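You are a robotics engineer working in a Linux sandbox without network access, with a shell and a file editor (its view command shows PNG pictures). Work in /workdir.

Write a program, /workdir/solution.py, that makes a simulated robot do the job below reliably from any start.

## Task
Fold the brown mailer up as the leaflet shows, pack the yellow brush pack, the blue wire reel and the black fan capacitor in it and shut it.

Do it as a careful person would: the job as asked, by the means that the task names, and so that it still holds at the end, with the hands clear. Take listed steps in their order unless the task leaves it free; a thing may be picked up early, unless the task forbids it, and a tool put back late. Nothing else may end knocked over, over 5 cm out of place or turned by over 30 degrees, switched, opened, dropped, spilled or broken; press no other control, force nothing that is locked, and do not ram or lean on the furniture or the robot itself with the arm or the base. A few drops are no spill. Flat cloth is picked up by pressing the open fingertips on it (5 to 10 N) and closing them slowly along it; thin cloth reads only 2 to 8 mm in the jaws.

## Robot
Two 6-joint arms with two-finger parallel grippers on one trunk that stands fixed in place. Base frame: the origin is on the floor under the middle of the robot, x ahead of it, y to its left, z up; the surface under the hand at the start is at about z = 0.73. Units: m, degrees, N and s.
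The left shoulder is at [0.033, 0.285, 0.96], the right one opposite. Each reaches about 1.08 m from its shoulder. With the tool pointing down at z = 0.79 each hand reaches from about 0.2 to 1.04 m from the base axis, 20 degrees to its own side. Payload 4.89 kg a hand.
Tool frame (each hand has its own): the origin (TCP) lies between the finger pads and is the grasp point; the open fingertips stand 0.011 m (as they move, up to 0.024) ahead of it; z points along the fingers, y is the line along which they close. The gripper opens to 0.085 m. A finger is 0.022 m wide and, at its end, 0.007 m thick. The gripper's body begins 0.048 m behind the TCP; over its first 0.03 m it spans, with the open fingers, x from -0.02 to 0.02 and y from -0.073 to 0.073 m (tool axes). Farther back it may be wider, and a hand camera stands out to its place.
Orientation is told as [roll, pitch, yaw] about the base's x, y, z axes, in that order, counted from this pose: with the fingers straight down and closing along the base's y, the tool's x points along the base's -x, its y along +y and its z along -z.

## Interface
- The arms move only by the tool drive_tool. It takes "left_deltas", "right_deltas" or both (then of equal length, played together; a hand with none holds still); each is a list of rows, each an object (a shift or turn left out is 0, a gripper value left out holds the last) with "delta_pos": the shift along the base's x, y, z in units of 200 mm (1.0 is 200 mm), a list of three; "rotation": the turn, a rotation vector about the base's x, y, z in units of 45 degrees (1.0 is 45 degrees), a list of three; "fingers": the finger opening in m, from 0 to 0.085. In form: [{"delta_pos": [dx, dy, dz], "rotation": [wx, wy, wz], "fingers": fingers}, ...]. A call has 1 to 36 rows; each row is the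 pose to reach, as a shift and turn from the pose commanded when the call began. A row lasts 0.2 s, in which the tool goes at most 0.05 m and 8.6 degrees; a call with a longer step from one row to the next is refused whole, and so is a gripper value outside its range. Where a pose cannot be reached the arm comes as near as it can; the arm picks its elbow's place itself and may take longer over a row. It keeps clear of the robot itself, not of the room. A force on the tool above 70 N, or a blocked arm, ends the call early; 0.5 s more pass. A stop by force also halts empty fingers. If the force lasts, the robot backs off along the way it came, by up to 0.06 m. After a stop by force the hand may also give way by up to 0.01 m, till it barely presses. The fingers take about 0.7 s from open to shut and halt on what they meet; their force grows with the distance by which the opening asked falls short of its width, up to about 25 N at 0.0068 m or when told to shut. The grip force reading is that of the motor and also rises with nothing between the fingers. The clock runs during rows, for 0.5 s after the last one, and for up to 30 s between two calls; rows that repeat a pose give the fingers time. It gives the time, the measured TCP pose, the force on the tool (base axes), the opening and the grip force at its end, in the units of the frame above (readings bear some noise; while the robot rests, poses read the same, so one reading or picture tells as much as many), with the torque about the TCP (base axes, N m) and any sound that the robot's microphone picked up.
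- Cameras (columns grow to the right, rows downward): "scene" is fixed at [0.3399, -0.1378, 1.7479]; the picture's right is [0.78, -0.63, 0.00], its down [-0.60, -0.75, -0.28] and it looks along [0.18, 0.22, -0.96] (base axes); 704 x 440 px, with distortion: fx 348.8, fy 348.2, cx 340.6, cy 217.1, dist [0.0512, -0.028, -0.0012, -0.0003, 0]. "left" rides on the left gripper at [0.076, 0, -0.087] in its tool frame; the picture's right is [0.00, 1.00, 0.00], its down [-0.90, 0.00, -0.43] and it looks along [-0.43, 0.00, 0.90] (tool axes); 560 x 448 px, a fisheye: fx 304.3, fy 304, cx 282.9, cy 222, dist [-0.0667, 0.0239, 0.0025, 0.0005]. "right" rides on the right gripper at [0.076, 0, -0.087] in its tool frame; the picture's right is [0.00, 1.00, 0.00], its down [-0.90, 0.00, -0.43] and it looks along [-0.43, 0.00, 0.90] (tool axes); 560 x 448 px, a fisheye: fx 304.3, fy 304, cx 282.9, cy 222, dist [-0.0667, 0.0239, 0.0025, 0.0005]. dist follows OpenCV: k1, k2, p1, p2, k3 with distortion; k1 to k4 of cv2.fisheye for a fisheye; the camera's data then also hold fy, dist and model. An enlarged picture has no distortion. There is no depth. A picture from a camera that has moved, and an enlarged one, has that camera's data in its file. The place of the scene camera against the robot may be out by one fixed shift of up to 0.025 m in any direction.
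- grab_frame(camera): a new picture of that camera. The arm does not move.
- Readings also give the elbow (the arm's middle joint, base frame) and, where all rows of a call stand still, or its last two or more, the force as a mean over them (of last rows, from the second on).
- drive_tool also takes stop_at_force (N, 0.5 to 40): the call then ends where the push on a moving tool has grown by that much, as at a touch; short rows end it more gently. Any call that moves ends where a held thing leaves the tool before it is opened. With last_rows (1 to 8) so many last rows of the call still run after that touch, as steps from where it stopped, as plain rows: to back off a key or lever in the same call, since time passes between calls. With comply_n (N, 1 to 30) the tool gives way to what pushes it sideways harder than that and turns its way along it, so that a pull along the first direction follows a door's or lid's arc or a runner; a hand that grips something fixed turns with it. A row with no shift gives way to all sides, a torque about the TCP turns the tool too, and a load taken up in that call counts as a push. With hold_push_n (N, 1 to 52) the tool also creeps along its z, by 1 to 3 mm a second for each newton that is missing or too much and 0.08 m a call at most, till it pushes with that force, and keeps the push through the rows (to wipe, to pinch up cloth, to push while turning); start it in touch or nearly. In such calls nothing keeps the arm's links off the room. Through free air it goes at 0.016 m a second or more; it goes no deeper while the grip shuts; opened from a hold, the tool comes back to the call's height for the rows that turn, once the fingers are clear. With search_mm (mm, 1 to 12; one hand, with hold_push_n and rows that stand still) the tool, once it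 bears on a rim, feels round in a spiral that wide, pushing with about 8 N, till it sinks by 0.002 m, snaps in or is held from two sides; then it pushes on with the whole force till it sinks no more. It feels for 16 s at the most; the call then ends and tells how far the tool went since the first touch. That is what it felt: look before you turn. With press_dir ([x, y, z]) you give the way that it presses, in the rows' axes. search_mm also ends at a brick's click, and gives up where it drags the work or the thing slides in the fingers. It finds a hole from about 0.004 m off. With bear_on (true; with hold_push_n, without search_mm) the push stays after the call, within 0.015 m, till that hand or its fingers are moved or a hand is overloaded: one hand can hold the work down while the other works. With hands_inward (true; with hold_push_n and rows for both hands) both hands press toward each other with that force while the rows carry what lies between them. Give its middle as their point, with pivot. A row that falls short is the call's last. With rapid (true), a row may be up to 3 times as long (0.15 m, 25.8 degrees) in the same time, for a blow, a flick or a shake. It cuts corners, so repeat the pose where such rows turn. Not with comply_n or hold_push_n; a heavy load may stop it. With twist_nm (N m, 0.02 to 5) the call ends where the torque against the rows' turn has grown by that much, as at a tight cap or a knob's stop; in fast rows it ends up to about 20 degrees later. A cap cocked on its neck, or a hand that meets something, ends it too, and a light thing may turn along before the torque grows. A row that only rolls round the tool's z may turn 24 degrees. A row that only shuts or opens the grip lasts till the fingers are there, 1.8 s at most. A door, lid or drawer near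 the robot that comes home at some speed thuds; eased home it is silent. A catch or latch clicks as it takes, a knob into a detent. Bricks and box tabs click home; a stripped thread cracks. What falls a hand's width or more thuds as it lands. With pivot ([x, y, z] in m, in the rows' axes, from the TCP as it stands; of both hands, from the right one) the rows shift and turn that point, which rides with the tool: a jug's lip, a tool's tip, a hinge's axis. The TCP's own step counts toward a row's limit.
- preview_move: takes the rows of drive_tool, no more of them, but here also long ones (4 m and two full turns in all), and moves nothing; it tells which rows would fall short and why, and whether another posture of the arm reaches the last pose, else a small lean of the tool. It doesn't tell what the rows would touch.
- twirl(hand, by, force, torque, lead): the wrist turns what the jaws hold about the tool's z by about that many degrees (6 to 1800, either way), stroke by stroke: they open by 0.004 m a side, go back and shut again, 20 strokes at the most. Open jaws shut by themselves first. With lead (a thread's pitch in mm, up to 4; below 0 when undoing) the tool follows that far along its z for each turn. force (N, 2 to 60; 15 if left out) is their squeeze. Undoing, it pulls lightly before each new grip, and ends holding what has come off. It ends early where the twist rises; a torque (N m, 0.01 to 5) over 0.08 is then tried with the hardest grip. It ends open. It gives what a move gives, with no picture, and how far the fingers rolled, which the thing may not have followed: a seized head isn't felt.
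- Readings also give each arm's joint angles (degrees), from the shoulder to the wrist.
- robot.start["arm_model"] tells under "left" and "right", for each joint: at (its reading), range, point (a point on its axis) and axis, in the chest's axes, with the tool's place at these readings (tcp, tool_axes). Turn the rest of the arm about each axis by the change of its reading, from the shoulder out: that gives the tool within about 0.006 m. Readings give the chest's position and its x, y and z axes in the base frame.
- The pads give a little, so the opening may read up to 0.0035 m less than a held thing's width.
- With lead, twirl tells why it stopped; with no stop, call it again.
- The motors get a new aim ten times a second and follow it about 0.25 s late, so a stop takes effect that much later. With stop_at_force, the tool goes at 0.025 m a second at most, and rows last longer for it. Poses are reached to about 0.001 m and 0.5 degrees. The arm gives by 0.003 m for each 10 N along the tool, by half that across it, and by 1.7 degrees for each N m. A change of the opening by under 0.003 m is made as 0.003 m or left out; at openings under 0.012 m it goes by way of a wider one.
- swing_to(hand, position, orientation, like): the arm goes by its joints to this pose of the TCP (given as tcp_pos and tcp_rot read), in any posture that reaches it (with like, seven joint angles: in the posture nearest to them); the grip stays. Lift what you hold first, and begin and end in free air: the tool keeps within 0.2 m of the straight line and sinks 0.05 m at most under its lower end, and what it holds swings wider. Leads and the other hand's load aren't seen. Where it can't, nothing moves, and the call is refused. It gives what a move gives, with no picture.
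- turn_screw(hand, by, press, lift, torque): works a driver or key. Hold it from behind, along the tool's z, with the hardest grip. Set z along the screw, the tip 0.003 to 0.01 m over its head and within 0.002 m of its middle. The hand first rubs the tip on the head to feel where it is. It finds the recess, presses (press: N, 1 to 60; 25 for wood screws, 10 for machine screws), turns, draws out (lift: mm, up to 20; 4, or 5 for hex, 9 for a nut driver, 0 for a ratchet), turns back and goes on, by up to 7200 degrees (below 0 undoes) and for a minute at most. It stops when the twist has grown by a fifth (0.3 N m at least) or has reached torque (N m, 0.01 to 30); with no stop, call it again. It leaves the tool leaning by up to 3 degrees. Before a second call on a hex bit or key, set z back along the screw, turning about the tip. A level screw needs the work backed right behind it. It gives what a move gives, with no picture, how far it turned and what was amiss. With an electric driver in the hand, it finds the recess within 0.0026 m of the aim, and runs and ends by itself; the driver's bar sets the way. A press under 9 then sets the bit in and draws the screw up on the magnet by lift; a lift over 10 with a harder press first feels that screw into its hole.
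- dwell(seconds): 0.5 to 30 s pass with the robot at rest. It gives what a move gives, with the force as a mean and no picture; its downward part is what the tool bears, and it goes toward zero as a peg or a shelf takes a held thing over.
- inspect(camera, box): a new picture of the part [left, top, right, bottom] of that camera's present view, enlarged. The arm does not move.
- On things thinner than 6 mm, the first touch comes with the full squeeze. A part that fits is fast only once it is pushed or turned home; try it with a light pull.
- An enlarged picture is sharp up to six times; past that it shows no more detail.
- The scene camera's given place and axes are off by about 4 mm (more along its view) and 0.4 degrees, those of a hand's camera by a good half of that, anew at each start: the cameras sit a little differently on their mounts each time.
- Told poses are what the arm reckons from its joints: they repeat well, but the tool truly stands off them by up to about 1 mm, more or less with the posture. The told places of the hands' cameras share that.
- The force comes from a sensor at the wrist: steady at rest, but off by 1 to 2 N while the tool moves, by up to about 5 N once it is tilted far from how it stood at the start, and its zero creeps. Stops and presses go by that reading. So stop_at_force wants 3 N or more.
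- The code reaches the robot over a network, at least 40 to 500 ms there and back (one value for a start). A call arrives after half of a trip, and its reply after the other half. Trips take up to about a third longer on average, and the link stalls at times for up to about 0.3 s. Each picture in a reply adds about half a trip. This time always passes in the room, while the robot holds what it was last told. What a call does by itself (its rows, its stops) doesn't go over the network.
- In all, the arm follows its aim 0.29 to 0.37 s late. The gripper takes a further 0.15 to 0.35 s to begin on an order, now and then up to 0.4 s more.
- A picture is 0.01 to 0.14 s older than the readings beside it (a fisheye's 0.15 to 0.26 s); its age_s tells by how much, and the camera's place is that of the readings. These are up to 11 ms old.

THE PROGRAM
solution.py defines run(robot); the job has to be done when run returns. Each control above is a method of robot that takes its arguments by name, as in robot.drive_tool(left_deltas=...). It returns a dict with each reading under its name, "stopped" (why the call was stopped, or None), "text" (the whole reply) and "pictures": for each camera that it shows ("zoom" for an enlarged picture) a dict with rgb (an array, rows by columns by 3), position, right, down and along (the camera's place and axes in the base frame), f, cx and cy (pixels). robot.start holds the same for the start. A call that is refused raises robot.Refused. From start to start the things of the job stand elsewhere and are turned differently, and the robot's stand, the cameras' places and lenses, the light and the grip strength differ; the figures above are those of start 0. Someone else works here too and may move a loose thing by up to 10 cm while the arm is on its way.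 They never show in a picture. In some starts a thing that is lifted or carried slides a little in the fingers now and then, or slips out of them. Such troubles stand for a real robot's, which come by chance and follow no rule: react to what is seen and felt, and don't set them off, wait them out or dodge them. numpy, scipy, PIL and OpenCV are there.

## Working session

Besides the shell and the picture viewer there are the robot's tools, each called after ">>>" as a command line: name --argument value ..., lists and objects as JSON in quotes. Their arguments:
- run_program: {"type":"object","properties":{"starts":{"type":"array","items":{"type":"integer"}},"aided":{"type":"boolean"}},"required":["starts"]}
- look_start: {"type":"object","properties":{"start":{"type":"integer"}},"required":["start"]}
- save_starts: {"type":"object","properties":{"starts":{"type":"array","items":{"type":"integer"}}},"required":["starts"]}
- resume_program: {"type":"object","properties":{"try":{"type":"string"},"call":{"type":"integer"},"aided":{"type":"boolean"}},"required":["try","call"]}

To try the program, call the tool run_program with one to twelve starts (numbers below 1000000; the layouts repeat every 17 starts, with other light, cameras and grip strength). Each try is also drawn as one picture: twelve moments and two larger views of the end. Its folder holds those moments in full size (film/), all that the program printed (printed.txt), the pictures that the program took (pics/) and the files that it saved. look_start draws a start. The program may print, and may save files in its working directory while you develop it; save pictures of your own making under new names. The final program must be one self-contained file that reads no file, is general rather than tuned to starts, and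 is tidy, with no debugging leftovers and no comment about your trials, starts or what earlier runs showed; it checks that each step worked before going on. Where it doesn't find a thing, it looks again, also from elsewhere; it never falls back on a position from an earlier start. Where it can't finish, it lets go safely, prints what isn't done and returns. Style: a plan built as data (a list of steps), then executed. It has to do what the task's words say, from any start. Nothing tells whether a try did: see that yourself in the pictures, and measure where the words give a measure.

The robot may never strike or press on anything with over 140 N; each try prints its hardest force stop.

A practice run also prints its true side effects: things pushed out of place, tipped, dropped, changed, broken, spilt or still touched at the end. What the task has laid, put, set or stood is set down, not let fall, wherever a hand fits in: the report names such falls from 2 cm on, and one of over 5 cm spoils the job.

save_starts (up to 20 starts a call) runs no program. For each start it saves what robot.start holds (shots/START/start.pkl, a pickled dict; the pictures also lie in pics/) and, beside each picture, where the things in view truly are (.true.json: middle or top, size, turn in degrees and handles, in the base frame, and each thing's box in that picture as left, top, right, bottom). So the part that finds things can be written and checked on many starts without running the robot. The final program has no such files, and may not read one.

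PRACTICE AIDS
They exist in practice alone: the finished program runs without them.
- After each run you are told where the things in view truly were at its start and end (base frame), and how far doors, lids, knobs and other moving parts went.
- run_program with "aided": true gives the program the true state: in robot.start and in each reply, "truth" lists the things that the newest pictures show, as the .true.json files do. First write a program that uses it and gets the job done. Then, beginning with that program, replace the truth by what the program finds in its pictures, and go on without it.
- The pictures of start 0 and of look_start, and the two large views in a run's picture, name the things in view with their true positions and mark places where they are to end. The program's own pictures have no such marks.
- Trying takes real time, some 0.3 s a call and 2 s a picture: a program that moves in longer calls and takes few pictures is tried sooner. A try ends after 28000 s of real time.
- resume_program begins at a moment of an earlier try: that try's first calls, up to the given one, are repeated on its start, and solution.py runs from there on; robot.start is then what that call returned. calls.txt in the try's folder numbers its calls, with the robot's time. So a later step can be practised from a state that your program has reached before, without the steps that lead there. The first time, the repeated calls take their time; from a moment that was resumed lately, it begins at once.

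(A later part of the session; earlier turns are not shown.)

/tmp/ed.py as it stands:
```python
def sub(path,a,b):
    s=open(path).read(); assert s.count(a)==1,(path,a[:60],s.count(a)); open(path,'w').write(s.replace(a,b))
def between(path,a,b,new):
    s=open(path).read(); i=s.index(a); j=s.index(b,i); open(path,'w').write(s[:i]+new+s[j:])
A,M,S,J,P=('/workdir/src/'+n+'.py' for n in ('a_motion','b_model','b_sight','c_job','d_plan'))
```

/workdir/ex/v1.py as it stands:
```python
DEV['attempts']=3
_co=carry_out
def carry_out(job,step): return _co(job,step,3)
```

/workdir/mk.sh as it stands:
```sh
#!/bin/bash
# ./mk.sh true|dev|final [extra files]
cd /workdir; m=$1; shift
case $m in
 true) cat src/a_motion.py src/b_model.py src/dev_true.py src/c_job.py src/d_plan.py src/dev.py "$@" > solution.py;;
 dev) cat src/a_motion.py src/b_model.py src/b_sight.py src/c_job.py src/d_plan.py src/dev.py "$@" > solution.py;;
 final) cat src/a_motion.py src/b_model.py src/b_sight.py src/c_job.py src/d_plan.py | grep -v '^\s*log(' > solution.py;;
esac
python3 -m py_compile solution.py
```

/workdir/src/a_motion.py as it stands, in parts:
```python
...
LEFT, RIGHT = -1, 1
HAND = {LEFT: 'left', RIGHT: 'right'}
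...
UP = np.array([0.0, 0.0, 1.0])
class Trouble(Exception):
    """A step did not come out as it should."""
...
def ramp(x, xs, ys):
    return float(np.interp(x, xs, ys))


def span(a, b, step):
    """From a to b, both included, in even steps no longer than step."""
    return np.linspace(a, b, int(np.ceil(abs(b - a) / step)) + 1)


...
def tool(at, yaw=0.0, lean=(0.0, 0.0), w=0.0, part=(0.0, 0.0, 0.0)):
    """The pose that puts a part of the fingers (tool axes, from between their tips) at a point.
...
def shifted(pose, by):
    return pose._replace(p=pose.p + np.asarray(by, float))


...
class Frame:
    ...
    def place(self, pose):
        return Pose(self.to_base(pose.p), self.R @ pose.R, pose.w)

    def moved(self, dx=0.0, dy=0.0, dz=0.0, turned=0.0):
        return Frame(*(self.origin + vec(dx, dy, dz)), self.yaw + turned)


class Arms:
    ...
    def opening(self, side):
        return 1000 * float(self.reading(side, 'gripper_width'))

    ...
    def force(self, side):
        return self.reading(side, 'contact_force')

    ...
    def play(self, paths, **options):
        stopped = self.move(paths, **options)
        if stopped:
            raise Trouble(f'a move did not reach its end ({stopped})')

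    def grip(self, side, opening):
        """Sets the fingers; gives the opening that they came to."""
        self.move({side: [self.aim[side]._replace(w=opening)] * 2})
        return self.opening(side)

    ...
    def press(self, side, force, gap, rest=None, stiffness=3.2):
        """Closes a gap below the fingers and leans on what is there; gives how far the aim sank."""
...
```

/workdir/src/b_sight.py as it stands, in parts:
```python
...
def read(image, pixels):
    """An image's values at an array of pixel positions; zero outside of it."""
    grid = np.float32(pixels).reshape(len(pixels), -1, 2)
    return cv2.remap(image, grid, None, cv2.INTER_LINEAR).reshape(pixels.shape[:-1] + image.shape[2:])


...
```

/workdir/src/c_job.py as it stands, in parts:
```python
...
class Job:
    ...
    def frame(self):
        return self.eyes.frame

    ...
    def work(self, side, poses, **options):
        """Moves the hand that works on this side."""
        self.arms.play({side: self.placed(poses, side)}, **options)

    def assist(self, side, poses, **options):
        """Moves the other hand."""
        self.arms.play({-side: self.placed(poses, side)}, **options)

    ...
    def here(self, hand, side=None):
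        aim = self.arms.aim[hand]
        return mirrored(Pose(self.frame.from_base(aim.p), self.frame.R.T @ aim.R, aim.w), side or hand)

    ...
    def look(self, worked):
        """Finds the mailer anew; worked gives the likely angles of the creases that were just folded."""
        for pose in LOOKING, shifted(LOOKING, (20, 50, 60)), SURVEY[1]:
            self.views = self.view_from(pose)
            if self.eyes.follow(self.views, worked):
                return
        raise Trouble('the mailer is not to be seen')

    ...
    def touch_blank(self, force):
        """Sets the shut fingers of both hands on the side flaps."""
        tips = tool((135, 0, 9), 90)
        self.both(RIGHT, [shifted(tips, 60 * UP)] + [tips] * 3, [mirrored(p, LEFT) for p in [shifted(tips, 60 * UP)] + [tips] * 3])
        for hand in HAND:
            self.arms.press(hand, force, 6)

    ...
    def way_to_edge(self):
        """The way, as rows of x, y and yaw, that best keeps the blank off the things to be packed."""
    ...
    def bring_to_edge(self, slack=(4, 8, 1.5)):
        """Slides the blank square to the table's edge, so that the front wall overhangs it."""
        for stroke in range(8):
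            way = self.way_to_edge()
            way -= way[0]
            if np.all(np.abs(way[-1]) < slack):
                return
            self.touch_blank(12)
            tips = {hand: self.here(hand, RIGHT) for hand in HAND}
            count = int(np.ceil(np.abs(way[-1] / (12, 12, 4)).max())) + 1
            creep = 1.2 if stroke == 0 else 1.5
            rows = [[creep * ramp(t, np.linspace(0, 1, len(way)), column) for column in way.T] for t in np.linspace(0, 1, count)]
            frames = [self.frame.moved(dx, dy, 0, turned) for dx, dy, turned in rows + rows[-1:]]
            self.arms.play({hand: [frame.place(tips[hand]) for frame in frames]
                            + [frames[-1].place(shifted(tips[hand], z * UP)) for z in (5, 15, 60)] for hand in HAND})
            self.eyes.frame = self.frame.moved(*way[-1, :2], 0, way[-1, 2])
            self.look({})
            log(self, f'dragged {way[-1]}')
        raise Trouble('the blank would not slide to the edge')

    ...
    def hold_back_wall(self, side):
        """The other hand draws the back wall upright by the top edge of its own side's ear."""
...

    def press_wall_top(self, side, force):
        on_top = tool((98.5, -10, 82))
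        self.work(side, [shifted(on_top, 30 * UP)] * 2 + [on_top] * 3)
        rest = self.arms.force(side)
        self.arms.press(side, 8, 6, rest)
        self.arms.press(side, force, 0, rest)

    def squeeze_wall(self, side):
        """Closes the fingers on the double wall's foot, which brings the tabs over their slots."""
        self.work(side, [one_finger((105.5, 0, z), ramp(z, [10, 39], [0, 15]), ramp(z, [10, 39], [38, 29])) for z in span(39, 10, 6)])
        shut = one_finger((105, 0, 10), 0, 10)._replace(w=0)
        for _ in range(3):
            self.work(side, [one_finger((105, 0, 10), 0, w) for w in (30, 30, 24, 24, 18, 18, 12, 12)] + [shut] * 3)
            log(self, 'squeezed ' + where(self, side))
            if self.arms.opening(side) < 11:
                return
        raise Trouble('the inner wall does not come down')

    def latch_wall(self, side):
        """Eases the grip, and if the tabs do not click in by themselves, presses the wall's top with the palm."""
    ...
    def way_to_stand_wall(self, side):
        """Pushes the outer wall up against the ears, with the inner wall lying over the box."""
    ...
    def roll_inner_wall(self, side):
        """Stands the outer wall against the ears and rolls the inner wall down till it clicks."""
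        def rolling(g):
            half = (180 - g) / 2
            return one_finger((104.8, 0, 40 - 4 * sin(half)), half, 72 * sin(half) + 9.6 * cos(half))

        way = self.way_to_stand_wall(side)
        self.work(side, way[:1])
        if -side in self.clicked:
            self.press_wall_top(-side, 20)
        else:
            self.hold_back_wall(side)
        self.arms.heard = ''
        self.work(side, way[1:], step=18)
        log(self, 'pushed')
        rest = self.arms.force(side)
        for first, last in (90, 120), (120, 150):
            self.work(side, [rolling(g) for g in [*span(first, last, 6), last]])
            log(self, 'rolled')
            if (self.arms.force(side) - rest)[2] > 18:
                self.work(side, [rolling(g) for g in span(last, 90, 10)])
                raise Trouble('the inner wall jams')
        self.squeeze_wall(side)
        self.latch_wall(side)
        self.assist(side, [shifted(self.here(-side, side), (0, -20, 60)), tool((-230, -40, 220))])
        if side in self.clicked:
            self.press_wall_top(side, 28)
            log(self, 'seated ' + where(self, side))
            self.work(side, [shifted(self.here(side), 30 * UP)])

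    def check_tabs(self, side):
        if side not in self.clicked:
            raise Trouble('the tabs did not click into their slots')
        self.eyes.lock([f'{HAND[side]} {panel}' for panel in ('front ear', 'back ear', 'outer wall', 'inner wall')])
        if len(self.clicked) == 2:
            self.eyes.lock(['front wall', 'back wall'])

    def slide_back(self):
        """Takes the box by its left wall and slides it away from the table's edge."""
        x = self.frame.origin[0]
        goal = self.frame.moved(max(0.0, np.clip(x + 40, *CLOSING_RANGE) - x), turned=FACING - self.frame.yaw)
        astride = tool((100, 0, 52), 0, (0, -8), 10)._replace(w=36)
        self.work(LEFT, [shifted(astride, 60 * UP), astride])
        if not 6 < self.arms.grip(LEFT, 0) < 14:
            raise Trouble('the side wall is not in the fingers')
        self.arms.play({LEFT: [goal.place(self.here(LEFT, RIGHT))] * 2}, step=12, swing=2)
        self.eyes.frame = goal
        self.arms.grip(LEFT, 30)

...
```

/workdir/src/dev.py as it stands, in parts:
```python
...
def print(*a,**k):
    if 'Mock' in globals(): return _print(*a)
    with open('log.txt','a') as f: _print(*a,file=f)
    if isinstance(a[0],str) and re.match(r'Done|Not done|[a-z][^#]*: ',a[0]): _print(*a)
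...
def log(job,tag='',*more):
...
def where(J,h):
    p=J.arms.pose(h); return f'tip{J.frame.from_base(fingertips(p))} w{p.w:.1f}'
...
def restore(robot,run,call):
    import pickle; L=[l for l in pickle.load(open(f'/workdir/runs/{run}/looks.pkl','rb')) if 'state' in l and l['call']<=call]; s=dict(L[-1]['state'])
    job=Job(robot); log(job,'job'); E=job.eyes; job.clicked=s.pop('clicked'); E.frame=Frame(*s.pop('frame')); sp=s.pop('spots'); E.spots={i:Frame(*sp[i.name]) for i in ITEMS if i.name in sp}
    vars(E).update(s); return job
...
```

View /workdir/runs/037_start110/film.png

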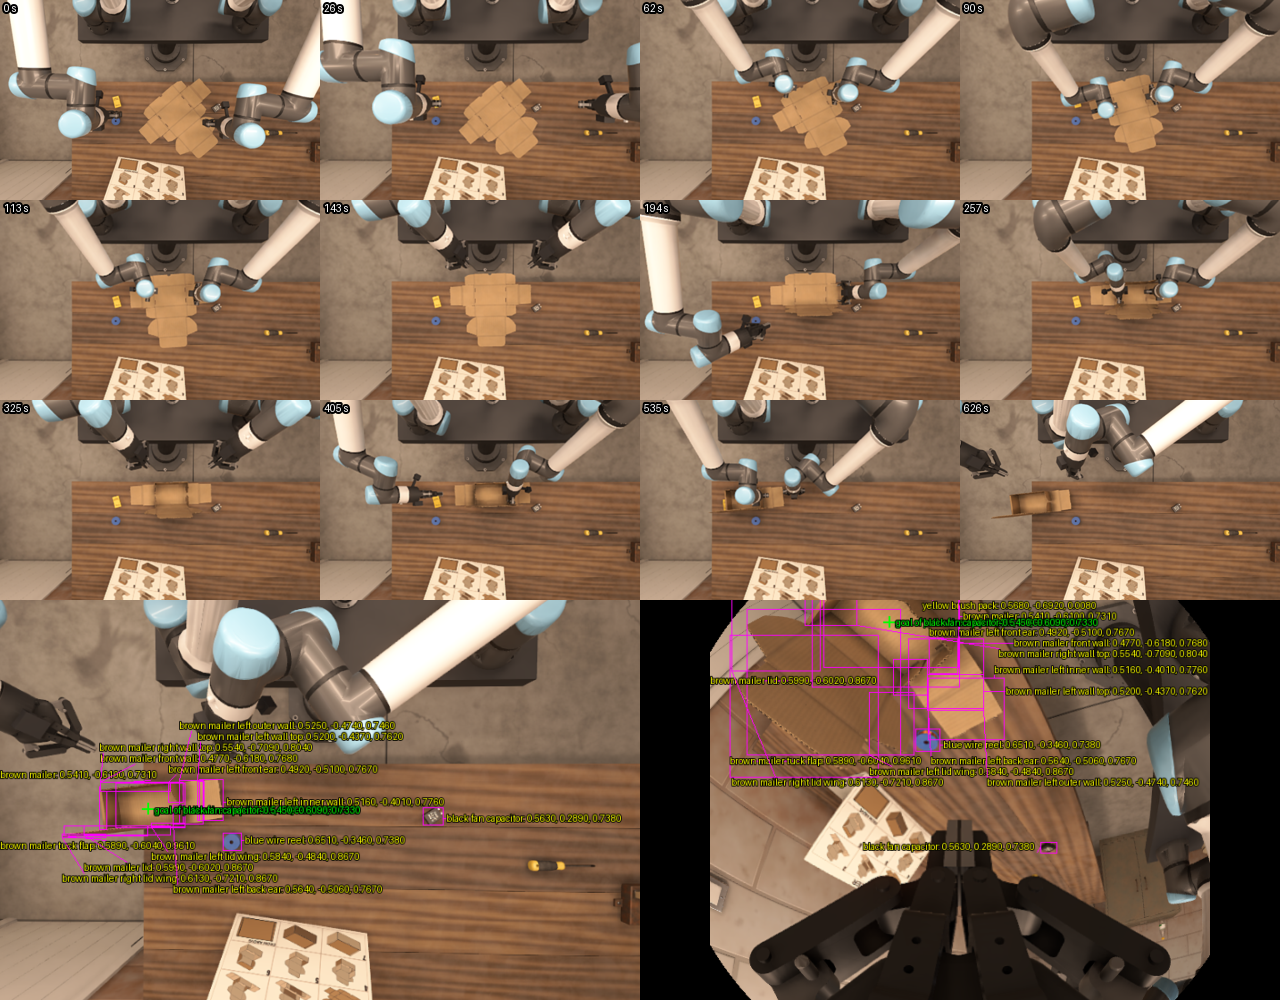

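```bash
cd /workdir && for r in 037_start111 037_start114 037_start115; do echo == $r; sed -n '/SLIDE THE BOX BACK/,/FOLD THE RIGHT WING/p' runs/$r/log.txt | grep -v taken | cut -c1-190; done
```

```text
== 037_start111
551 #227 SLIDE THE BOX BACK FROM THE TABLE'S EDGE:  | 611 0 -90 R[-1 2 0] 
      ~ 0.82 0 lw-4.0
      ~yellow err [-3.   7.9] 4 0.52@611,-303
      ~yellow err [0.1 2.9] -0 0.81@614,-308
pack the yellow brush pack: the yellow brush pack is not in the fingers
566 #232 TROUBLE:  | 611 0 -90  
572 #236 PACK THE YELLOW BRUSH PACK:  | 611 0 -90 R[-1 3 0] pack [372.  74.   9.] 144 t0; reel [274. 179.   9.] 94 t0; capacitor [-325.   71.    9.] 232 t0
      ~ 0.85 0 lw-4.0
      ~yellow err [-4.8  9.5] 2 0.50@680,-362
pack the yellow brush pack: the yellow brush pack is not in the box
572 #236 TROUBLE:  | 611 0 -90 R[-1 3 0] 
      ~yellow err [-4.8  9.5] 2 0.50@680,-362
      ~yellow err [-0.   3.1] -1 0.80@685,-369
587 #241 gripped tip[370.8  71.4   4.3] w40.0:  | 611 0 -90  
598 #244 set down 1.8 tip[-25.6   9.1   7.3] w40.0:  | 611 0 -90 R[1 2 5] 
    ! stopped in row 10 (right hand): the force on the tool changed by as much as was asked
611 #249 PACK THE YELLOW BRUSH PACK:  | 611 0 -90  pack [-60.   9.  12.] 180 t0; reel [274. 179.   9.] 94 t0; capacitor [-325.   71.    9.] 232 t0
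      ~ 0.82 0 lw-4.0
      ~yellow err [ 3.8 -6.3] 0 0.78@624,54 0.54@626,74
      ~blue err [-2.4  2.6] 0 0.90@788,-271
      ~blue err [0.3 2.5] 0 0.91@790,-271
624 #254 gripped tip[273.7 178.6   4.1] w51.5:  | 611 0 -90  
634 #256 set down 1.7 tip[ 26.8 -16.2   7.1] w51.5:  | 611 0 -90  
    ! stopped in row 10 (right hand): the force on the tool changed by as much as was asked
646 #261 PACK THE BLUE WIRE REEL:  | 612 0 -90 R[-1 2 0] pack [-60.   8.  12.] 180 t0; reel [ 54. -16.  12.] 100 t0; capacitor [-325.   70.    9.] 232 t0
      ~ 0.78 0 lw-4.0
      ~blue err [-2.2 -0.1] 0 0.88@594,-54 0.72@595,-52
      ~black err [-0.3 -1.6] -10 0.60@682,323
      ~black err [1.1 0.9] 1 0.95@683,326
662 #266 gripped tip[-325.2   76.4    4.5] w38.0:  | 612 0 -90  
671 #268 set down 2.1 tip[ 2.7 22.4  7.6] w38.0:  | 612 0 -90 L[-1 -1 5] 
680 #273 PACK THE BLACK FAN CAPACITOR:  | 612 0 -90  pack [-60.   8.  12.] 180 t0; reel [ 54. -16.  12.] 100 t0; capacitor [ 2. 19. 12.] 181 t0
      ~ 0.77 0 lw-4.0
      ~black err [2.5 1.6] -2 0.69@632,-1 0.71@633,-0
701 #280 wing over: lid=0 rw=162 | 612 0 -90 L[-1 -1 33] 
717 #286 FOLD THE RIGHT WING: lid=3 rw=95 | 612 1 -90  
== 037_start114
443 #198 SLIDE THE BOX BACK FROM THE TABLE'S EDGE:  | 518 3 -90  
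      ~ 0.87 0 lw-4.0
      ~yellow  
      ~yellow err [-2.6  2.7] -2 0.51@541,-385 0.67@541,-393
      ~yellow err [-0.9  1. ] -0 0.82@543,-395
458 #206 gripped tip[396.7  23.    4.5] w40.0:  | 518 3 -90  
470 #209 set down 1.8 tip[-26.7   9.2   7.3] w40.0:  | 518 3 -90 R[-3 -1 5] 
    ! stopped in row 10 (right hand): the force on the tool changed by as much as was asked
482 #214 PACK THE YELLOW BRUSH PACK:  | 518 3 -90  pack [-60.   7.  12.] 181 t0; reel [382. 177.   9.] 204 t0; capacitor [-330.   57.    9.] 204 t0
      ~ 0.86 0 lw-4.0
      ~yellow err [ 5.2 -7.6] 0 0.78@530,55 0.53@530,74
      ~blue err [-1.9  3. ] 0 0.84@693,-376
      ~blue err [-0.3  2.7] 0 0.92@695,-376
494 #219 gripped tip[381.  174.8   5.1] w51.7:  | 518 3 -90  
504 #222 set down 2.8 tip[ 26.8 -15.6   8.2] w51.7:  | 518 3 -90 R[1 1 5] 
    ! stopped in row 10 (right hand): the force on the tool changed by as much as was asked
516 #227 PACK THE BLUE WIRE REEL:  | 518 2 -90  pack [-60.   7.  12.] 181 t0; reel [ 52. -17.  12.] 195 t0; capacitor [-331.   57.    9.] 204 t0
      ~ 0.84 0 lw-4.0
      ~blue err [-0.8 -1. ] 0 0.88@500,-51 0.71@500,-50
      ~black err [ 0.2 -4.5] 4 0.66@575,328
      ~black err [0.8 1.2] -1 0.96@576,334
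pack the black fan capacitor: the black fan capacitor is not in the fingers
529 #232 TROUBLE:  | 518 2 -90  
534 #236 PACK THE BLACK FAN CAPACITOR:  | 518 2 -90  pack [-60.   7.  12.] 181 t0; reel [ 52. -17.  12.] 195 t0; capacitor [-398.   -5.    9.] 203 t0
      ~ 0.84 0 lw-4.0
      ~black err [ 0.7 -5.7] 1 0.66@514,394
pack the black fan capacitor: the black fan capacitor is not in the box
534 #236 TROUBLE:  | 518 2 -90  
      ~black err [ 0.7 -5.7] 1 0.66@514,394
      ~black err [1.4 1.4] -2 0.94@514,401
548 #241 gripped tip[-399.3    1.9    4.4] w38.0:  | 518 2 -90  
558 #244 set down 1.6 tip[ 3.  22.3  7.1] w38.0:  | 518 2 -90 L[-1 -1 4] 
    ! stopped in row 10 (left hand): the force on the tool changed by as much as was asked
566 #249 PACK THE BLACK FAN CAPACITOR:  | 518 2 -90  pack [-60.   7.  12.] 181 t0; reel [ 52. -17.  12.] 195 t0; capacitor [ 2. 18. 12.] 181 t0
      ~ 0.83 0 lw-4.0
      ~black err [2.6 0.2] -2 0.71@539,-0 0.74@539,0
585 #257 wing over: lid=0 rw=163 | 518 2 -90 L[-2 0 32] R[1 -3 3] 
599 #263 FOLD THE RIGHT WING: lid=3 rw=96 | 518 3 -90  
== 037_start115
479 #222 SLIDE THE BOX BACK FROM THE TABLE'S EDGE: lt=92 | 611 3 -90 L[-2 1 1] 
      ~ 0.86 0 lw-4.1
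      ~yellow err [-1.2  6.2] 0 0.56@624,-345
      ~yellow err [0.7 0.7] 0 0.82@626,-350
490 #227 gripped tip[353.4  14.4   4.3] w40.0:  | 611 3 -90 R[1 0 3] 
500 #230 set down 1.9 tip[-26.1   9.5   7.4] w40.0:  | 611 3 -90 R[1 0 4] 
    ! stopped in row 10 (right hand): the force on the tool changed by as much as was asked
511 #235 PACK THE YELLOW BRUSH PACK:  | 611 3 -90  pack [-61.   6.  12.] 181 t0; reel [325. 178.   9.] -10 t0; capacitor [-337.   89.    9.] 69 t0
      ~ 0.83 0 lw-4.1
      ~yellow err [ 4.8 -7.1] 0 0.80@622,57 0.56@617,63
      ~blue err [-0.4  2.1] 0 0.87@789,-320
      ~blue err [1.4 1.6] 0 0.92@790,-320
524 #240 gripped tip[325.6 177.2   4.6] w51.1:  | 611 3 -90  
534 #243 set down 2.3 tip[ 27.3 -15.9   7.7] w51.1:  | 611 3 -90 R[1 -3 4] 
    ! stopped in row 10 (right hand): the force on the tool changed by as much as was asked
545 #248 PACK THE BLUE WIRE REEL:  | 611 3 -90 L[-2 1 2] pack [-60.   6.  12.] 181 t0; reel [ 52. -19.  12.] -15 t0; capacitor [-337.   89.    9.] 69 t0
      ~ 0.85 0 lw-4.1
      ~blue err [ 0.  -1.3] 0 0.88@592,-50 0.67@593,-49
      ~black err [ -0.6 -10. ] 2 0.62@699,330
      ~black err [-3.1 -3.9] -0 0.92@697,336
pack the black fan capacitor: the black fan capacitor is not in the fingers
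559 #253 TROUBLE:  | 611 3 -90  
565 #257 PACK THE BLACK FAN CAPACITOR:  | 611 3 -90 L[-3 1 2] R[2 -1 0] pack [-60.   6.  12.] 181 t0; reel [ 52. -19.  12.] -15 t0; capacitor [-241.   93.    9.] 67 t0
      ~ 0.84 0 lw-4.1
      ~black err [-5.1 -3.5] -2 0.80@699,241 0.69@703,235
pack the black fan capacitor: the black fan capacitor is not in the box
565 #257 TROUBLE:  | 611 3 -90 L[-3 1 2] R[2 -1 0] 
      ~black err [-5.1 -3.5] -2 0.80@699,241 0.69@703,235
      ~black err [-1.7 -3.8] 2 0.93@702,240
578 #262 gripped tip[-235.2   92.5    4.3] w38.3:  | 611 3 -90  
588 #264 set down 1.6 tip[ 3.6 22.1  7.2] w38.3:  | 611 3 -90 L[-1 0 5] 
595 #269 PACK THE BLACK FAN CAPACITOR:  | 611 3 -90 R[2 -1 -1] pack [-60.   6.  12.] 181 t0; reel [ 52. -19.  12.] -15 t0; capacitor [ 3. 18. 12.] 179 t0
      ~ 0.83 0 lw-4.1
      ~black err [3.7 0.9] 1 0.69@631,1 0.70@633,1
612 #275 wing over: lid=0 rt=90 rw=162 | 611 3 -90 L[-2 0 33] R[3 -4 -2] 
626 #281 FOLD THE RIGHT WING: lid=3 rw=95 | 611 4 -90 R[2 -2 0] 
```

```bash
cd /workdir && for r in runs/037_*; do echo == $r; grep -E "dragged|RAISE THE FRONT" $r/log.txt | cut -c1-100 | tr '\n' ';' | sed 's/ \+/ /g'; echo; grep -A1 -E "#[0-9]+ [A-Z]{4}" $r/log.txt | grep '~ ' | awk '{printf "%s/%s ", $2,$3}'; echo; done
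```

```text
== runs/037_start110
65 #36 dragged [-107.6 -28.5 -41.1]: | 549 8 -62 ;84 #45 dragged [-67.6 -8.9 -28.2]: | 518 -5 -74 ;101 #54 dragged [-37.2 3.7 -15.5]: | 501 -3 -82 ;116 #62 dragged [-19.6 1.5 -8.2]: | 490 -2 -86 ;129 #69 dragged [-9.1 0.9 -4. ]: | 487 -2 -87 ;143 #76 dragged [-5.6 0.4 -2.4]: | 485 -1 -88 ;236 #110 RAISE THE FRONT WALL: F=87 lfe=-13 rfe=-13 | 480 1 -88 ;
0.98/0 0.99/0 0.98/0 0.96/0 0.90/0 0.91/0 0.90/0 0.94/0 0.92/0 0.88/0 0.83/1 0.84/1 0.85/1 
== runs/037_start111
68 #34 dragged [-91.8 -58. 31. ]: | 611 8 -103 ;86 #43 dragged [-30.9 -9.6 13.1]: | 593 -1 -95 ;103 #52 dragged [-12.4 -0.4 5.3]: | 588 -1 -93 ;120 #61 dragged [-7.9 -0.8 3.2]: | 585 -1 -92 ;139 #71 dragged [-4.2 -0.4 1.9]: | 583 -1 -91 ;243 #108 RAISE THE FRONT WALL: F=86 lfe=-10 rfe=-10 | 579 0 -91 ;
0.98/0 0.97/0 0.95/0 0.95/0 0.89/0 0.85/0 0.87/0 0.88/0 0.87/0 0.87/0 0.79/0 0.82/0 0.85/0 0.82/0 0.78/0 0.77/0 0.81/0 0.82/0 0.80/0 0.87/0 
== runs/037_start112
58 #33 dragged [-108.4 -29.7 -31.8]: | 572 -1 -74 ;74 #42 dragged [-41. 1.2 -15.9]: | 553 -1 -81 ;89 #50 dragged [-22.1 1. -9.3]: | 542 0 -85 ;103 #58 dragged [-11.3 0.8 -5. ]: | 537 0 -87 ;116 #65 dragged [-6.2 0.4 -2.7]: | 534 0 -88 ;207 #99 RAISE THE FRONT WALL: F=87 lfe=-13 rfe=-13 | 532 1 -88 ;
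0.90/0 0.91/0 0.92/0 0.97/0 0.91/0 0.94/0 0.93/0 0.90/0 0.89/0 0.88/0 0.85/0 0.85/0 0.83/0 0.83/0 0.85/0 0.83/0 0.85/0 0.87/0 0.94/0 
== runs/037_start113
59 #34 dragged [-71.5 70.5 10. ]: | 645 -3 -93 ;75 #43 dragged [-15.2 2.6 2.9]: | 630 0 -91 ;168 #78 RAISE THE FRONT WALL: F=87 lfe=-13 rfe=-13 | 626 2 -90 ;
0.95/0 0.94/0 0.95/0 0.98/0 0.94/0 0.92/0 0.92/0 0.92/0 0.92/0 0.88/0 0.86/0 0.89/0 0.84/0 0.86/0 0.87/0 0.85/0 0.80/0 0.82/0 0.95/0 
== runs/037_start114
57 #33 dragged [-115. 41.8 -16.1]: | 501 -7 -85 R[-1 -2 2] ;72 #42 dragged [-20.1 6.5 -5. ]: | 484 0 -88 ;85 #50 dragged [-3.8 -0.2 -1.8]: | 483 0 -89 R[-1 -2 2] ;173 #83 RAISE THE FRONT WALL: F=87 lfe=-13 rfe=-13 | 476 2 -89 ;
0.96/0 0.96/0 0.98/0 0.98/0 0.93/0 0.94/0 0.92/0 0.92/0 0.91/0 0.90/0 0.85/0 0.87/0 0.86/0 0.84/0 0.84/0 0.83/0 0.84/0 0.82/0 0.81/0 0.90/0 
== runs/037_start115
56 #33 dragged [-120.1 -20.6 31.5]: | 610 6 -101 L[-2 0 1] ;72 #43 dragged [-27.9 -6.4 11. ]: | 596 1 -95 L[-3 0 1] ;88 #53 dragged [-13.2 -0.9 5.3]: | 590 0 -93 L[-2 1 0] R[2 -2 0] ;103 #63 dragged [-7.6 -0.5 3. ]: | 586 0 -91 L[-3 1 1] ;118 #73 dragged [-4.2 -0.4 1.6]: | 584 0 -91 L[-3 1 1] ;208 #106 RAISE THE FRONT WALL: F=87 lfe=-13 rfe=-13 | 577 2 -91 L[-3 1 1] ;
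0.98/0 0.98/0 0.97/0 0.97/0 0.94/0 0.92/0 0.91/0 0.90/0 0.92/0 0.86/0 0.84/0 0.86/0 0.83/0 0.85/0 0.84/0 0.83/0 0.88/0 0.87/0 0.81/0 0.89/0 
== runs/037_start116
57 #34 dragged [-75.3 -6.7 -5.3]: | 591 52 -87 ;71 #42 dragged [-10.9 -0.5 -2.5]: | 583 51 -89 ;161 #75 RAISE THE FRONT WALL: F=87 lfe=-12 rfe=-12 | 580 52 -88 ;
0.98/0 0.97/0 0.97/0 0.94/0 0.84/0 0.85/0 0.86/0 0.90/0 0.88/0 0.85/0 0.76/0 0.85/0 0.79/0 0.76/0 0.77/0 0.77/0 0.78/0 0.79/0 0.84/0 
== runs/037_start117
63 #33 dragged [-149.1 -77.9 -58.9]: | 527 22 -49 ;84 #43 dragged [-95.2 -24. -41.3]: | 496 -2 -62 ;104 #54 dragged [-64.1 1.2 -27.6]: | 461 -5 -77 ;119 #62 dragged [-28.8 3.8 -12.7]: | 449 -2 -82 ;134 #70 dragged [-17.5 0.3 -7.5]: | 442 -2 -86 ;147 #77 dragged [-9.8 0.7 -4.2]: | 437 -2 -88 ;162 #86 dragged [-5. 0.5 -2.2]: | 435 -2 -88 ;256 #122 RAISE THE FRONT WALL: F=87 lfe=-13 rfe=-13 | 431 -1 -88 ;
0.99/0 0.97/0 0.99/0 0.89/0 0.84/0 0.83/0 0.84/0 0.87/0 0.87/0 0.85/0 0.80/0 0.77/1 0.80/1 0.01/2 
```

```bash
cd /workdir && python3 - <<'E'
exec(open('/tmp/ed.py').read())
sub(J,"if self.arms.opening(side) < 11:","if 6 < self.arms.opening(side) < 11:")
between(J,"    def press_wall_top(self, side, force):","    def squeeze_wall",'''    def grip_wall(self, side):
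        """Takes a finished side wall between the fingers."""
        astride = tool((100, 0, 20), 0, (0, -8), 10)._replace(w=36)
        self.work(side, [shifted(astride, (0, -12, 95))] * 3 + [astride])
        if not 6 < self.arms.grip(side, 0) < 14:
            raise Trouble('the side wall is not in the fingers')

    def press_wall_top(self, side):
        on_top = tool((98.5, -10, 82))
        self.work(side, [shifted(on_top, 30 * UP)] * 2 + [on_top] * 3)
        rest = self.arms.force(side)
        self.arms.press(side, 8, 6, rest)
        self.arms.press(side, 28, 0, rest)
        log(self, 'seated ' + where(self, side))
        self.work(side, [shifted(self.here(side), 30 * UP)])

''')
between(J,"        way = self.way_to_stand_wall(side)\n","    def check_tabs",'''        def push(poses, step=45.0):
            self.work(side, poses, step=step)
            if not (self.arms.opening(-side) > 6 if gripping else (self.arms.force(-side) - idle)[2] > 3):
                raise Trouble('the box got away from the holding hand')

        way, gripping, idle = self.way_to_stand_wall(side), -side in self.clicked, self.arms.force(-side)
        self.work(side, way[:1])
        if gripping:
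            self.grip_wall(-side)
        else:
            self.hold_back_wall(side)
        self.arms.heard = ''
        push(way[1:-6], 18)
        push(way[-6:], 18)
        log(self, 'pushed')
        rest = self.arms.force(side)
        for first, last in (90, 120), (120, 150):
            push([rolling(g) for g in [*span(first, last, 6), last]])
            log(self, 'rolled')
            if (self.arms.force(side) - rest)[2] > 18:
                self.work(side, [rolling(g) for g in span(last, 90, 10)])
                raise Trouble('the inner wall jams')
        self.squeeze_wall(side)
        self.latch_wall(side)
        if gripping:
            self.arms.grip(-side, 30)
        self.assist(side, [shifted(self.here(-side, side), (0, -12, 90)), tool((-230, -40, 220))])
        if side in self.clicked:
            self.press_wall_top(side)

''')
between(J,"        astride = tool((100, 0, 52), 0, (0, -8), 10)","        self.arms.play({LEFT: [goal","        self.grip_wall(LEFT)\n")
E
grep -n "SURVEY THE" runs/037_start117/log.txt; grep -h "dragged" runs/030_start15/*.txt runs/030_start0/*.txt runs/032_start102/log.txt| cut -c1-90 | head -20
cat > ex/d1.py <<'E'
def stroke(self,dx,dy,turned,speed,force=12):
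    self.touch_blank(force); before=self.frame
    tips={hand:self.here(hand,RIGHT) for hand in HAND}
    n=int(np.ceil((np.hypot(dx,dy)+abs(turned)*2.36)/speed))
    frames=[self.frame.moved(dx*t,dy*t,0,turned*t) for t in list(np.linspace(0,1,n+1))+[1]]
    self.arms.play({hand:[f.place(tips[hand]) for f in frames] for hand in HAND}); log(self,'end')
    self.arms.play({hand:[frames[-1].place(shifted(tips[hand],z*UP)) for z in (5,15,60)] for hand in HAND})
    self.eyes.frame=self.frame.moved(dx*.7,dy*.7,0,turned*.7); self.look({})
    print('stroke',dx,dy,turned,'speed',speed,'force',force,'got',self.frame.origin[:2]-before.origin[:2],round(self.frame.yaw-before.yaw,1))
def run(robot):
    job=restore(robot,'037_start117',24)
    stroke(job,-40,-30,-20,5); stroke(job,-47,0,-20,2.5); stroke(job,47,0,20,10); stroke(job,-47,0,-20,5,6); stroke(job,47,0,20,5,24); stroke(job,-47,0,-20,5,3)
E
./mk.sh dev ex/d1.py; sed -n 22,26p runs/037_start117/calls.txt
```

```text
8:43 #23 SURVEY THE TABLE:  | 581 76 -31  
61 #33 dragged [-156.   -77.   -59.2]:  | 525 25 -47  
84 #44 dragged [-100.   -25.   -42.8]:  | 493 1 -61  
103 #53 dragged [-68.   -1.  -29.2]:  | 458 -5 -76  
120 #62 dragged [-33.    5.  -13.9]:  | 441 -1 -83  
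136 #70 dragged [-16.   1.  -7.]:  | 433 0 -86  
151 #78 dragged [-8.   0.  -3.7]:  | 430 0 -88  
166 #85 dragged [-5.   0.  -1.9]:  | 427 -1 -89  
51 #33 dragged [-100.  -61.  -36.]:  | 509 1 -74  
67 #43 dragged [-40.   -1.  -15.9]:  | 490 -1 -81  
88 #56 dragged [-21.    1.   -8.8]:  | 480 -1 -85  
104 #66 dragged [-11.    1.   -4.8]:  | 475 0 -88  
119 #75 dragged [-6.   0.  -2.1]:  | 472 0 -89  
52 #34 dragged [-88.1 -60.9 -35.7]:  | 516 1 -76  
65 #42 dragged [-35.3  -0.5 -14.3]:  | 498 -1 -82  
78 #50 dragged [-17.3   1.5  -7.3]:  | 490 0 -86  
92 #60 dragged [-9.5  0.7 -4. ]:  | 486 0 -87  
105 #68 dragged [-5.3  0.8 -2.4]:  | 483 0 -89  
22 43.0 s grab_frame
23 43.3 s grab_frame
24 48.5 s drive_tool
25 50.0 s drive_tool
26 51.2 s drive_tool
```

```bash
cd /workdir && sed -i "s/'037_start117',24/'037_start117',23/" ex/d1.py && ./mk.sh dev ex/d1.py
```

```text
(no output)
```

>>> resume_program --try "037_start117" --call 23 --aided true

```text
start 117: the program ran to its end; ended at 164 s after 56 calls; force stops 0; side effects: none; picture: runs/038_start117/film.png
truly, at the start (base frame, m): brown mailer middle [0.581, 0.076, 0.731], turned -31.0 degrees; yellow brush pack middle [0.492, -0.347, 0.738], turned -32.0 degrees; brown mailer inside top [0.583, 0.08, 0.733], turned -31.0 degrees; blue wire reel middle [0.628, -0.331, 0.738], turned -161.0 degrees; black fan capacitor middle [0.506, 0.389, 0.738], turned 47.0 degrees; brown mailer right front ear middle [0.64, -0.075, 0.731], turned to -0.0 degrees (shut 90.0, open 0.0); brown mailer left lid wing middle [0.581, 0.309, 0.731], turned to 0.0 degrees (shut 90.0, open 0.0); brown mailer lid middle [0.683, 0.248, 0.731], turned to 0.0 degrees (shut 90.0, open 0.0); brown mailer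 tuck flap middle [0.732, 0.329, 0.731], turned to -0.0 degrees (shut 90.0, open 0.0); brown mailer left back ear middle [0.521, 0.228, 0.731], turned to 0.0 degrees (shut 90.0, open 0.0); brown mailer front wall middle [0.529, -0.009, 0.731], turned to 0.0 degrees (shut 90.0, open 0.0); brown mailer back wall middle [0.632, 0.163, 0.731], turned to -0.0 degrees (shut 90.0, open 0.0); brown mailer right wall top middle [0.735, -0.016, 0.731], turned to 0.0 degrees (shut 90.0, open 0.0); brown mailer right outer wall middle [0.701, 0.004, 0.731], turned to 0.0 degrees (shut 90.0, open 0.0); brown mailer right inner wall middle [0.768, -0.036, 0.731], turned to 0.0 degrees (shut 90.0, open 0.0); brown mailer right lid wing middle [0.786, 0.186, 0.731], turned to 0.0 degrees (shut 90.0, open 0.0)
truly, at the end (base frame, m): brown mailer middle [0.561, 0.068, 0.732], turned -41.0 degrees; yellow brush pack middle [0.492, -0.347, 0.738], turned -32.0 degrees; brown mailer inside top [0.563, 0.071, 0.733], turned -41.0 degrees; blue wire reel middle [0.628, -0.331, 0.738], turned -161.0 degrees; black fan capacitor middle [0.506, 0.389, 0.738], turned 47.0 degrees; brown mailer left wall top middle [0.426, 0.187, 0.732], turned to 1.0 degrees (shut 90.0, open 0.0); brown mailer left inner wall middle [0.397, 0.213, 0.732], turned to -0.1 degrees (shut 90.0, open 0.0); brown mailer left outer wall middle [0.456, 0.161, 0.731], turned to -0.0 degrees (shut 90.0, open 0.0); brown mailer front wall middle [0.494, -0.007, 0.732], turned to 0.1 degrees (shut 90.0, open 0.0); brown mailer left back ear middle [0.53, 0.228, 0.732], turned to 0.0 degrees (shut 90.0, open 0.0); brown mailer left front ear middle [0.398, 0.079, 0.732], turned to 0.1 degrees (shut 90.0, open 0.0);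 brown mailer right front ear middle [0.591, -0.092, 0.732], turned to 0.1 degrees (shut 90.0, open 0.0); brown mailer left lid wing middle [0.604, 0.297, 0.732], turned to 0.0 degrees (shut 90.0, open 0.0); brown mailer back wall middle [0.627, 0.143, 0.732], turned to -0.0 degrees (shut 90.0, open 0.0)
truly, parts that move: brown mailer right front ear turns from 90 (shut) to 0 (open) degrees: -0 at the start, -0 to 0.1 on the way, 0.1 at the end; brown mailer left lid wing turns from 90 (shut) to 0 (open) degrees: 0 at the start, 0 to 0 on the way, 0 at the end; brown mailer lid turns from 90 (shut) to 0 (open) degrees: 0 at the start, 0 to 0 on the way, -0 at the end; brown mailer tuck flap turns from 90 (shut) to 0 (open) degrees: -0 at the start, -0 to -0 on the way, -0 at the end; brown mailer left back ear turns from 90 (shut) to 0 (open) degrees: 0 at the start, 0 to 0 on the way, 0 at the end; brown mailer front wall turns from 90 (shut) to 0 (open) degrees: 0 at the start, 0 to 0.1 on the way, 0.1 at the end; brown mailer back wall turns from 90 (shut) to 0 (open) degrees: -0 at the start, -0 to -0 on the way, -0 at the end; brown mailer right wall top turns from 90 (shut) to 0 (open) degrees: 0 at the start, 0 to 1 on the way, 0.8 at the end
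```

```bash
cd /workdir && grep -E "stroke|end:" runs/038*/log.txt | cut -c1-170
```

```text
57 #5 end:  | 564 64 -39 L[0 2 9] R[1 5 8] 
stroke -40 -30 -20 speed 5 force 12 got [-17.4 -12.8] -8.2
82 #16 end:  | 534 64 -51 L[3 -3 9] R[3 5 10] 
stroke -47 0 -20 speed 2.5 force 12 got [-30.    0.7] -12.2
101 #26 end:  | 574 63 -36 L[-4 3 10] R[-1 -5 12] 
stroke 47 0 20 speed 10 force 12 got [41.4 -1.4] 15.6
120 #34 end:  | 544 65 -48 L[3 -2 6] R[1 3 5] 
stroke -47 0 -20 speed 5 force 6 got [-30.8   1.9] -12.2
139 #43 end:  | 587 64 -31 L[-10  4 21] R[0 -7 17] 
stroke 47 0 20 speed 5 force 24 got [43.8 -0.9] 16.5
158 #52 end:  | 561 68 -41 L[1 -1 4] R[1 2 3] 
stroke -47 0 -20 speed 5 force 3 got [-26.9   3.7] -10.1
```

```bash
cd /workdir && python3 - <<'E'
exec(open('/tmp/ed.py').read())
between(J,"        for stroke in range(8):","            self.look({})",'''        for stroke in range(16):
            way = self.way_to_edge()
            way -= way[0]
            if np.all(np.abs(way[-1]) < slack):
                return
            self.touch_blank(12)
            tips = {hand: self.here(hand, RIGHT) for hand in HAND}
            travel = np.hypot(*way[-1, :2]) + np.radians(abs(way[-1, 2])) * 135
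            share, lead = min(1.0, 140 / travel), 1.2 if stroke == 0 else 1.6       # the blank lags behind the fingers
            rows = np.array([[ramp(t, np.linspace(0, 1, len(way)), column) for column in way.T] for t in span(0, share, 12 / travel)])
            frames = [self.frame.moved(dx, dy, 0, turned) for dx, dy, turned in lead * np.vstack([rows, rows[-1]])]
            self.arms.play({hand: [frame.place(tips[hand]) for frame in frames]
                            + [frames[-1].place(shifted(tips[hand], z * UP)) for z in (5, 15, 60)] for hand in HAND})
            self.eyes.frame = self.frame.moved(*0.8 * rows[-1, :2], 0, 0.8 * rows[-1, 2])
''')
E
./mk.sh dev ex/v1.py; ./mk.sh true >/dev/null; cat rep/h.py | head -30; cat src/dev_true.py
```

```text
import sys,time; sys.path.insert(0,'/workdir/rep')
from mock import Mock
import numpy as np
for f in ('a_motion','b_model','dev_true','c_job','d_plan','dev'): exec(compile(open(f'/workdir/src/{f}.py').read(),f,'exec'))
class Eyes:
    def __init__(s,robot):
        s.robot=robot; s.frame=Frame(580,0,730,-90); s.folds=dict.fromkeys(CREASES,0.0); s.spots={}; s.edge_yaw=-90; s.xe=None
    def view(s,name): return {t['name']:t for t in s.robot.grab_frame(camera=name)['truth']}
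    def edge(s,y): return s.xe
    def follow(s,views,moved):
        t={}
        for v in views: t.update(v)
        m=t['brown mailer']
        s.frame=Frame(m['centre'][0]*1000,m['centre'][1]*1000,s.frame.origin[2],nearest_turn(m['yaw']))
        s.folds.update({n:t[TRUE_NAME[n]]['now'] for n in CREASES})
        for n in CREASES:
            if 'inner' in n: s.folds[n]=(s.folds[n]+t[TRUE_NAME[n].replace('inner wall','wall top')]['now'])/2
        return True
    def find_blank(s,views):
        s.xe=s.robot.r.xe; return s.follow(views,{})
    def find_edge(s,views): pass
    def find_item(s,item,views):
        for v in views:
            if item.name in v:
                m=v[item.name]; s.spots[item]=Frame(m['centre'][0]*1000,m['centre'][1]*1000,s.frame.origin[2],m['yaw']); return True
        return False
```

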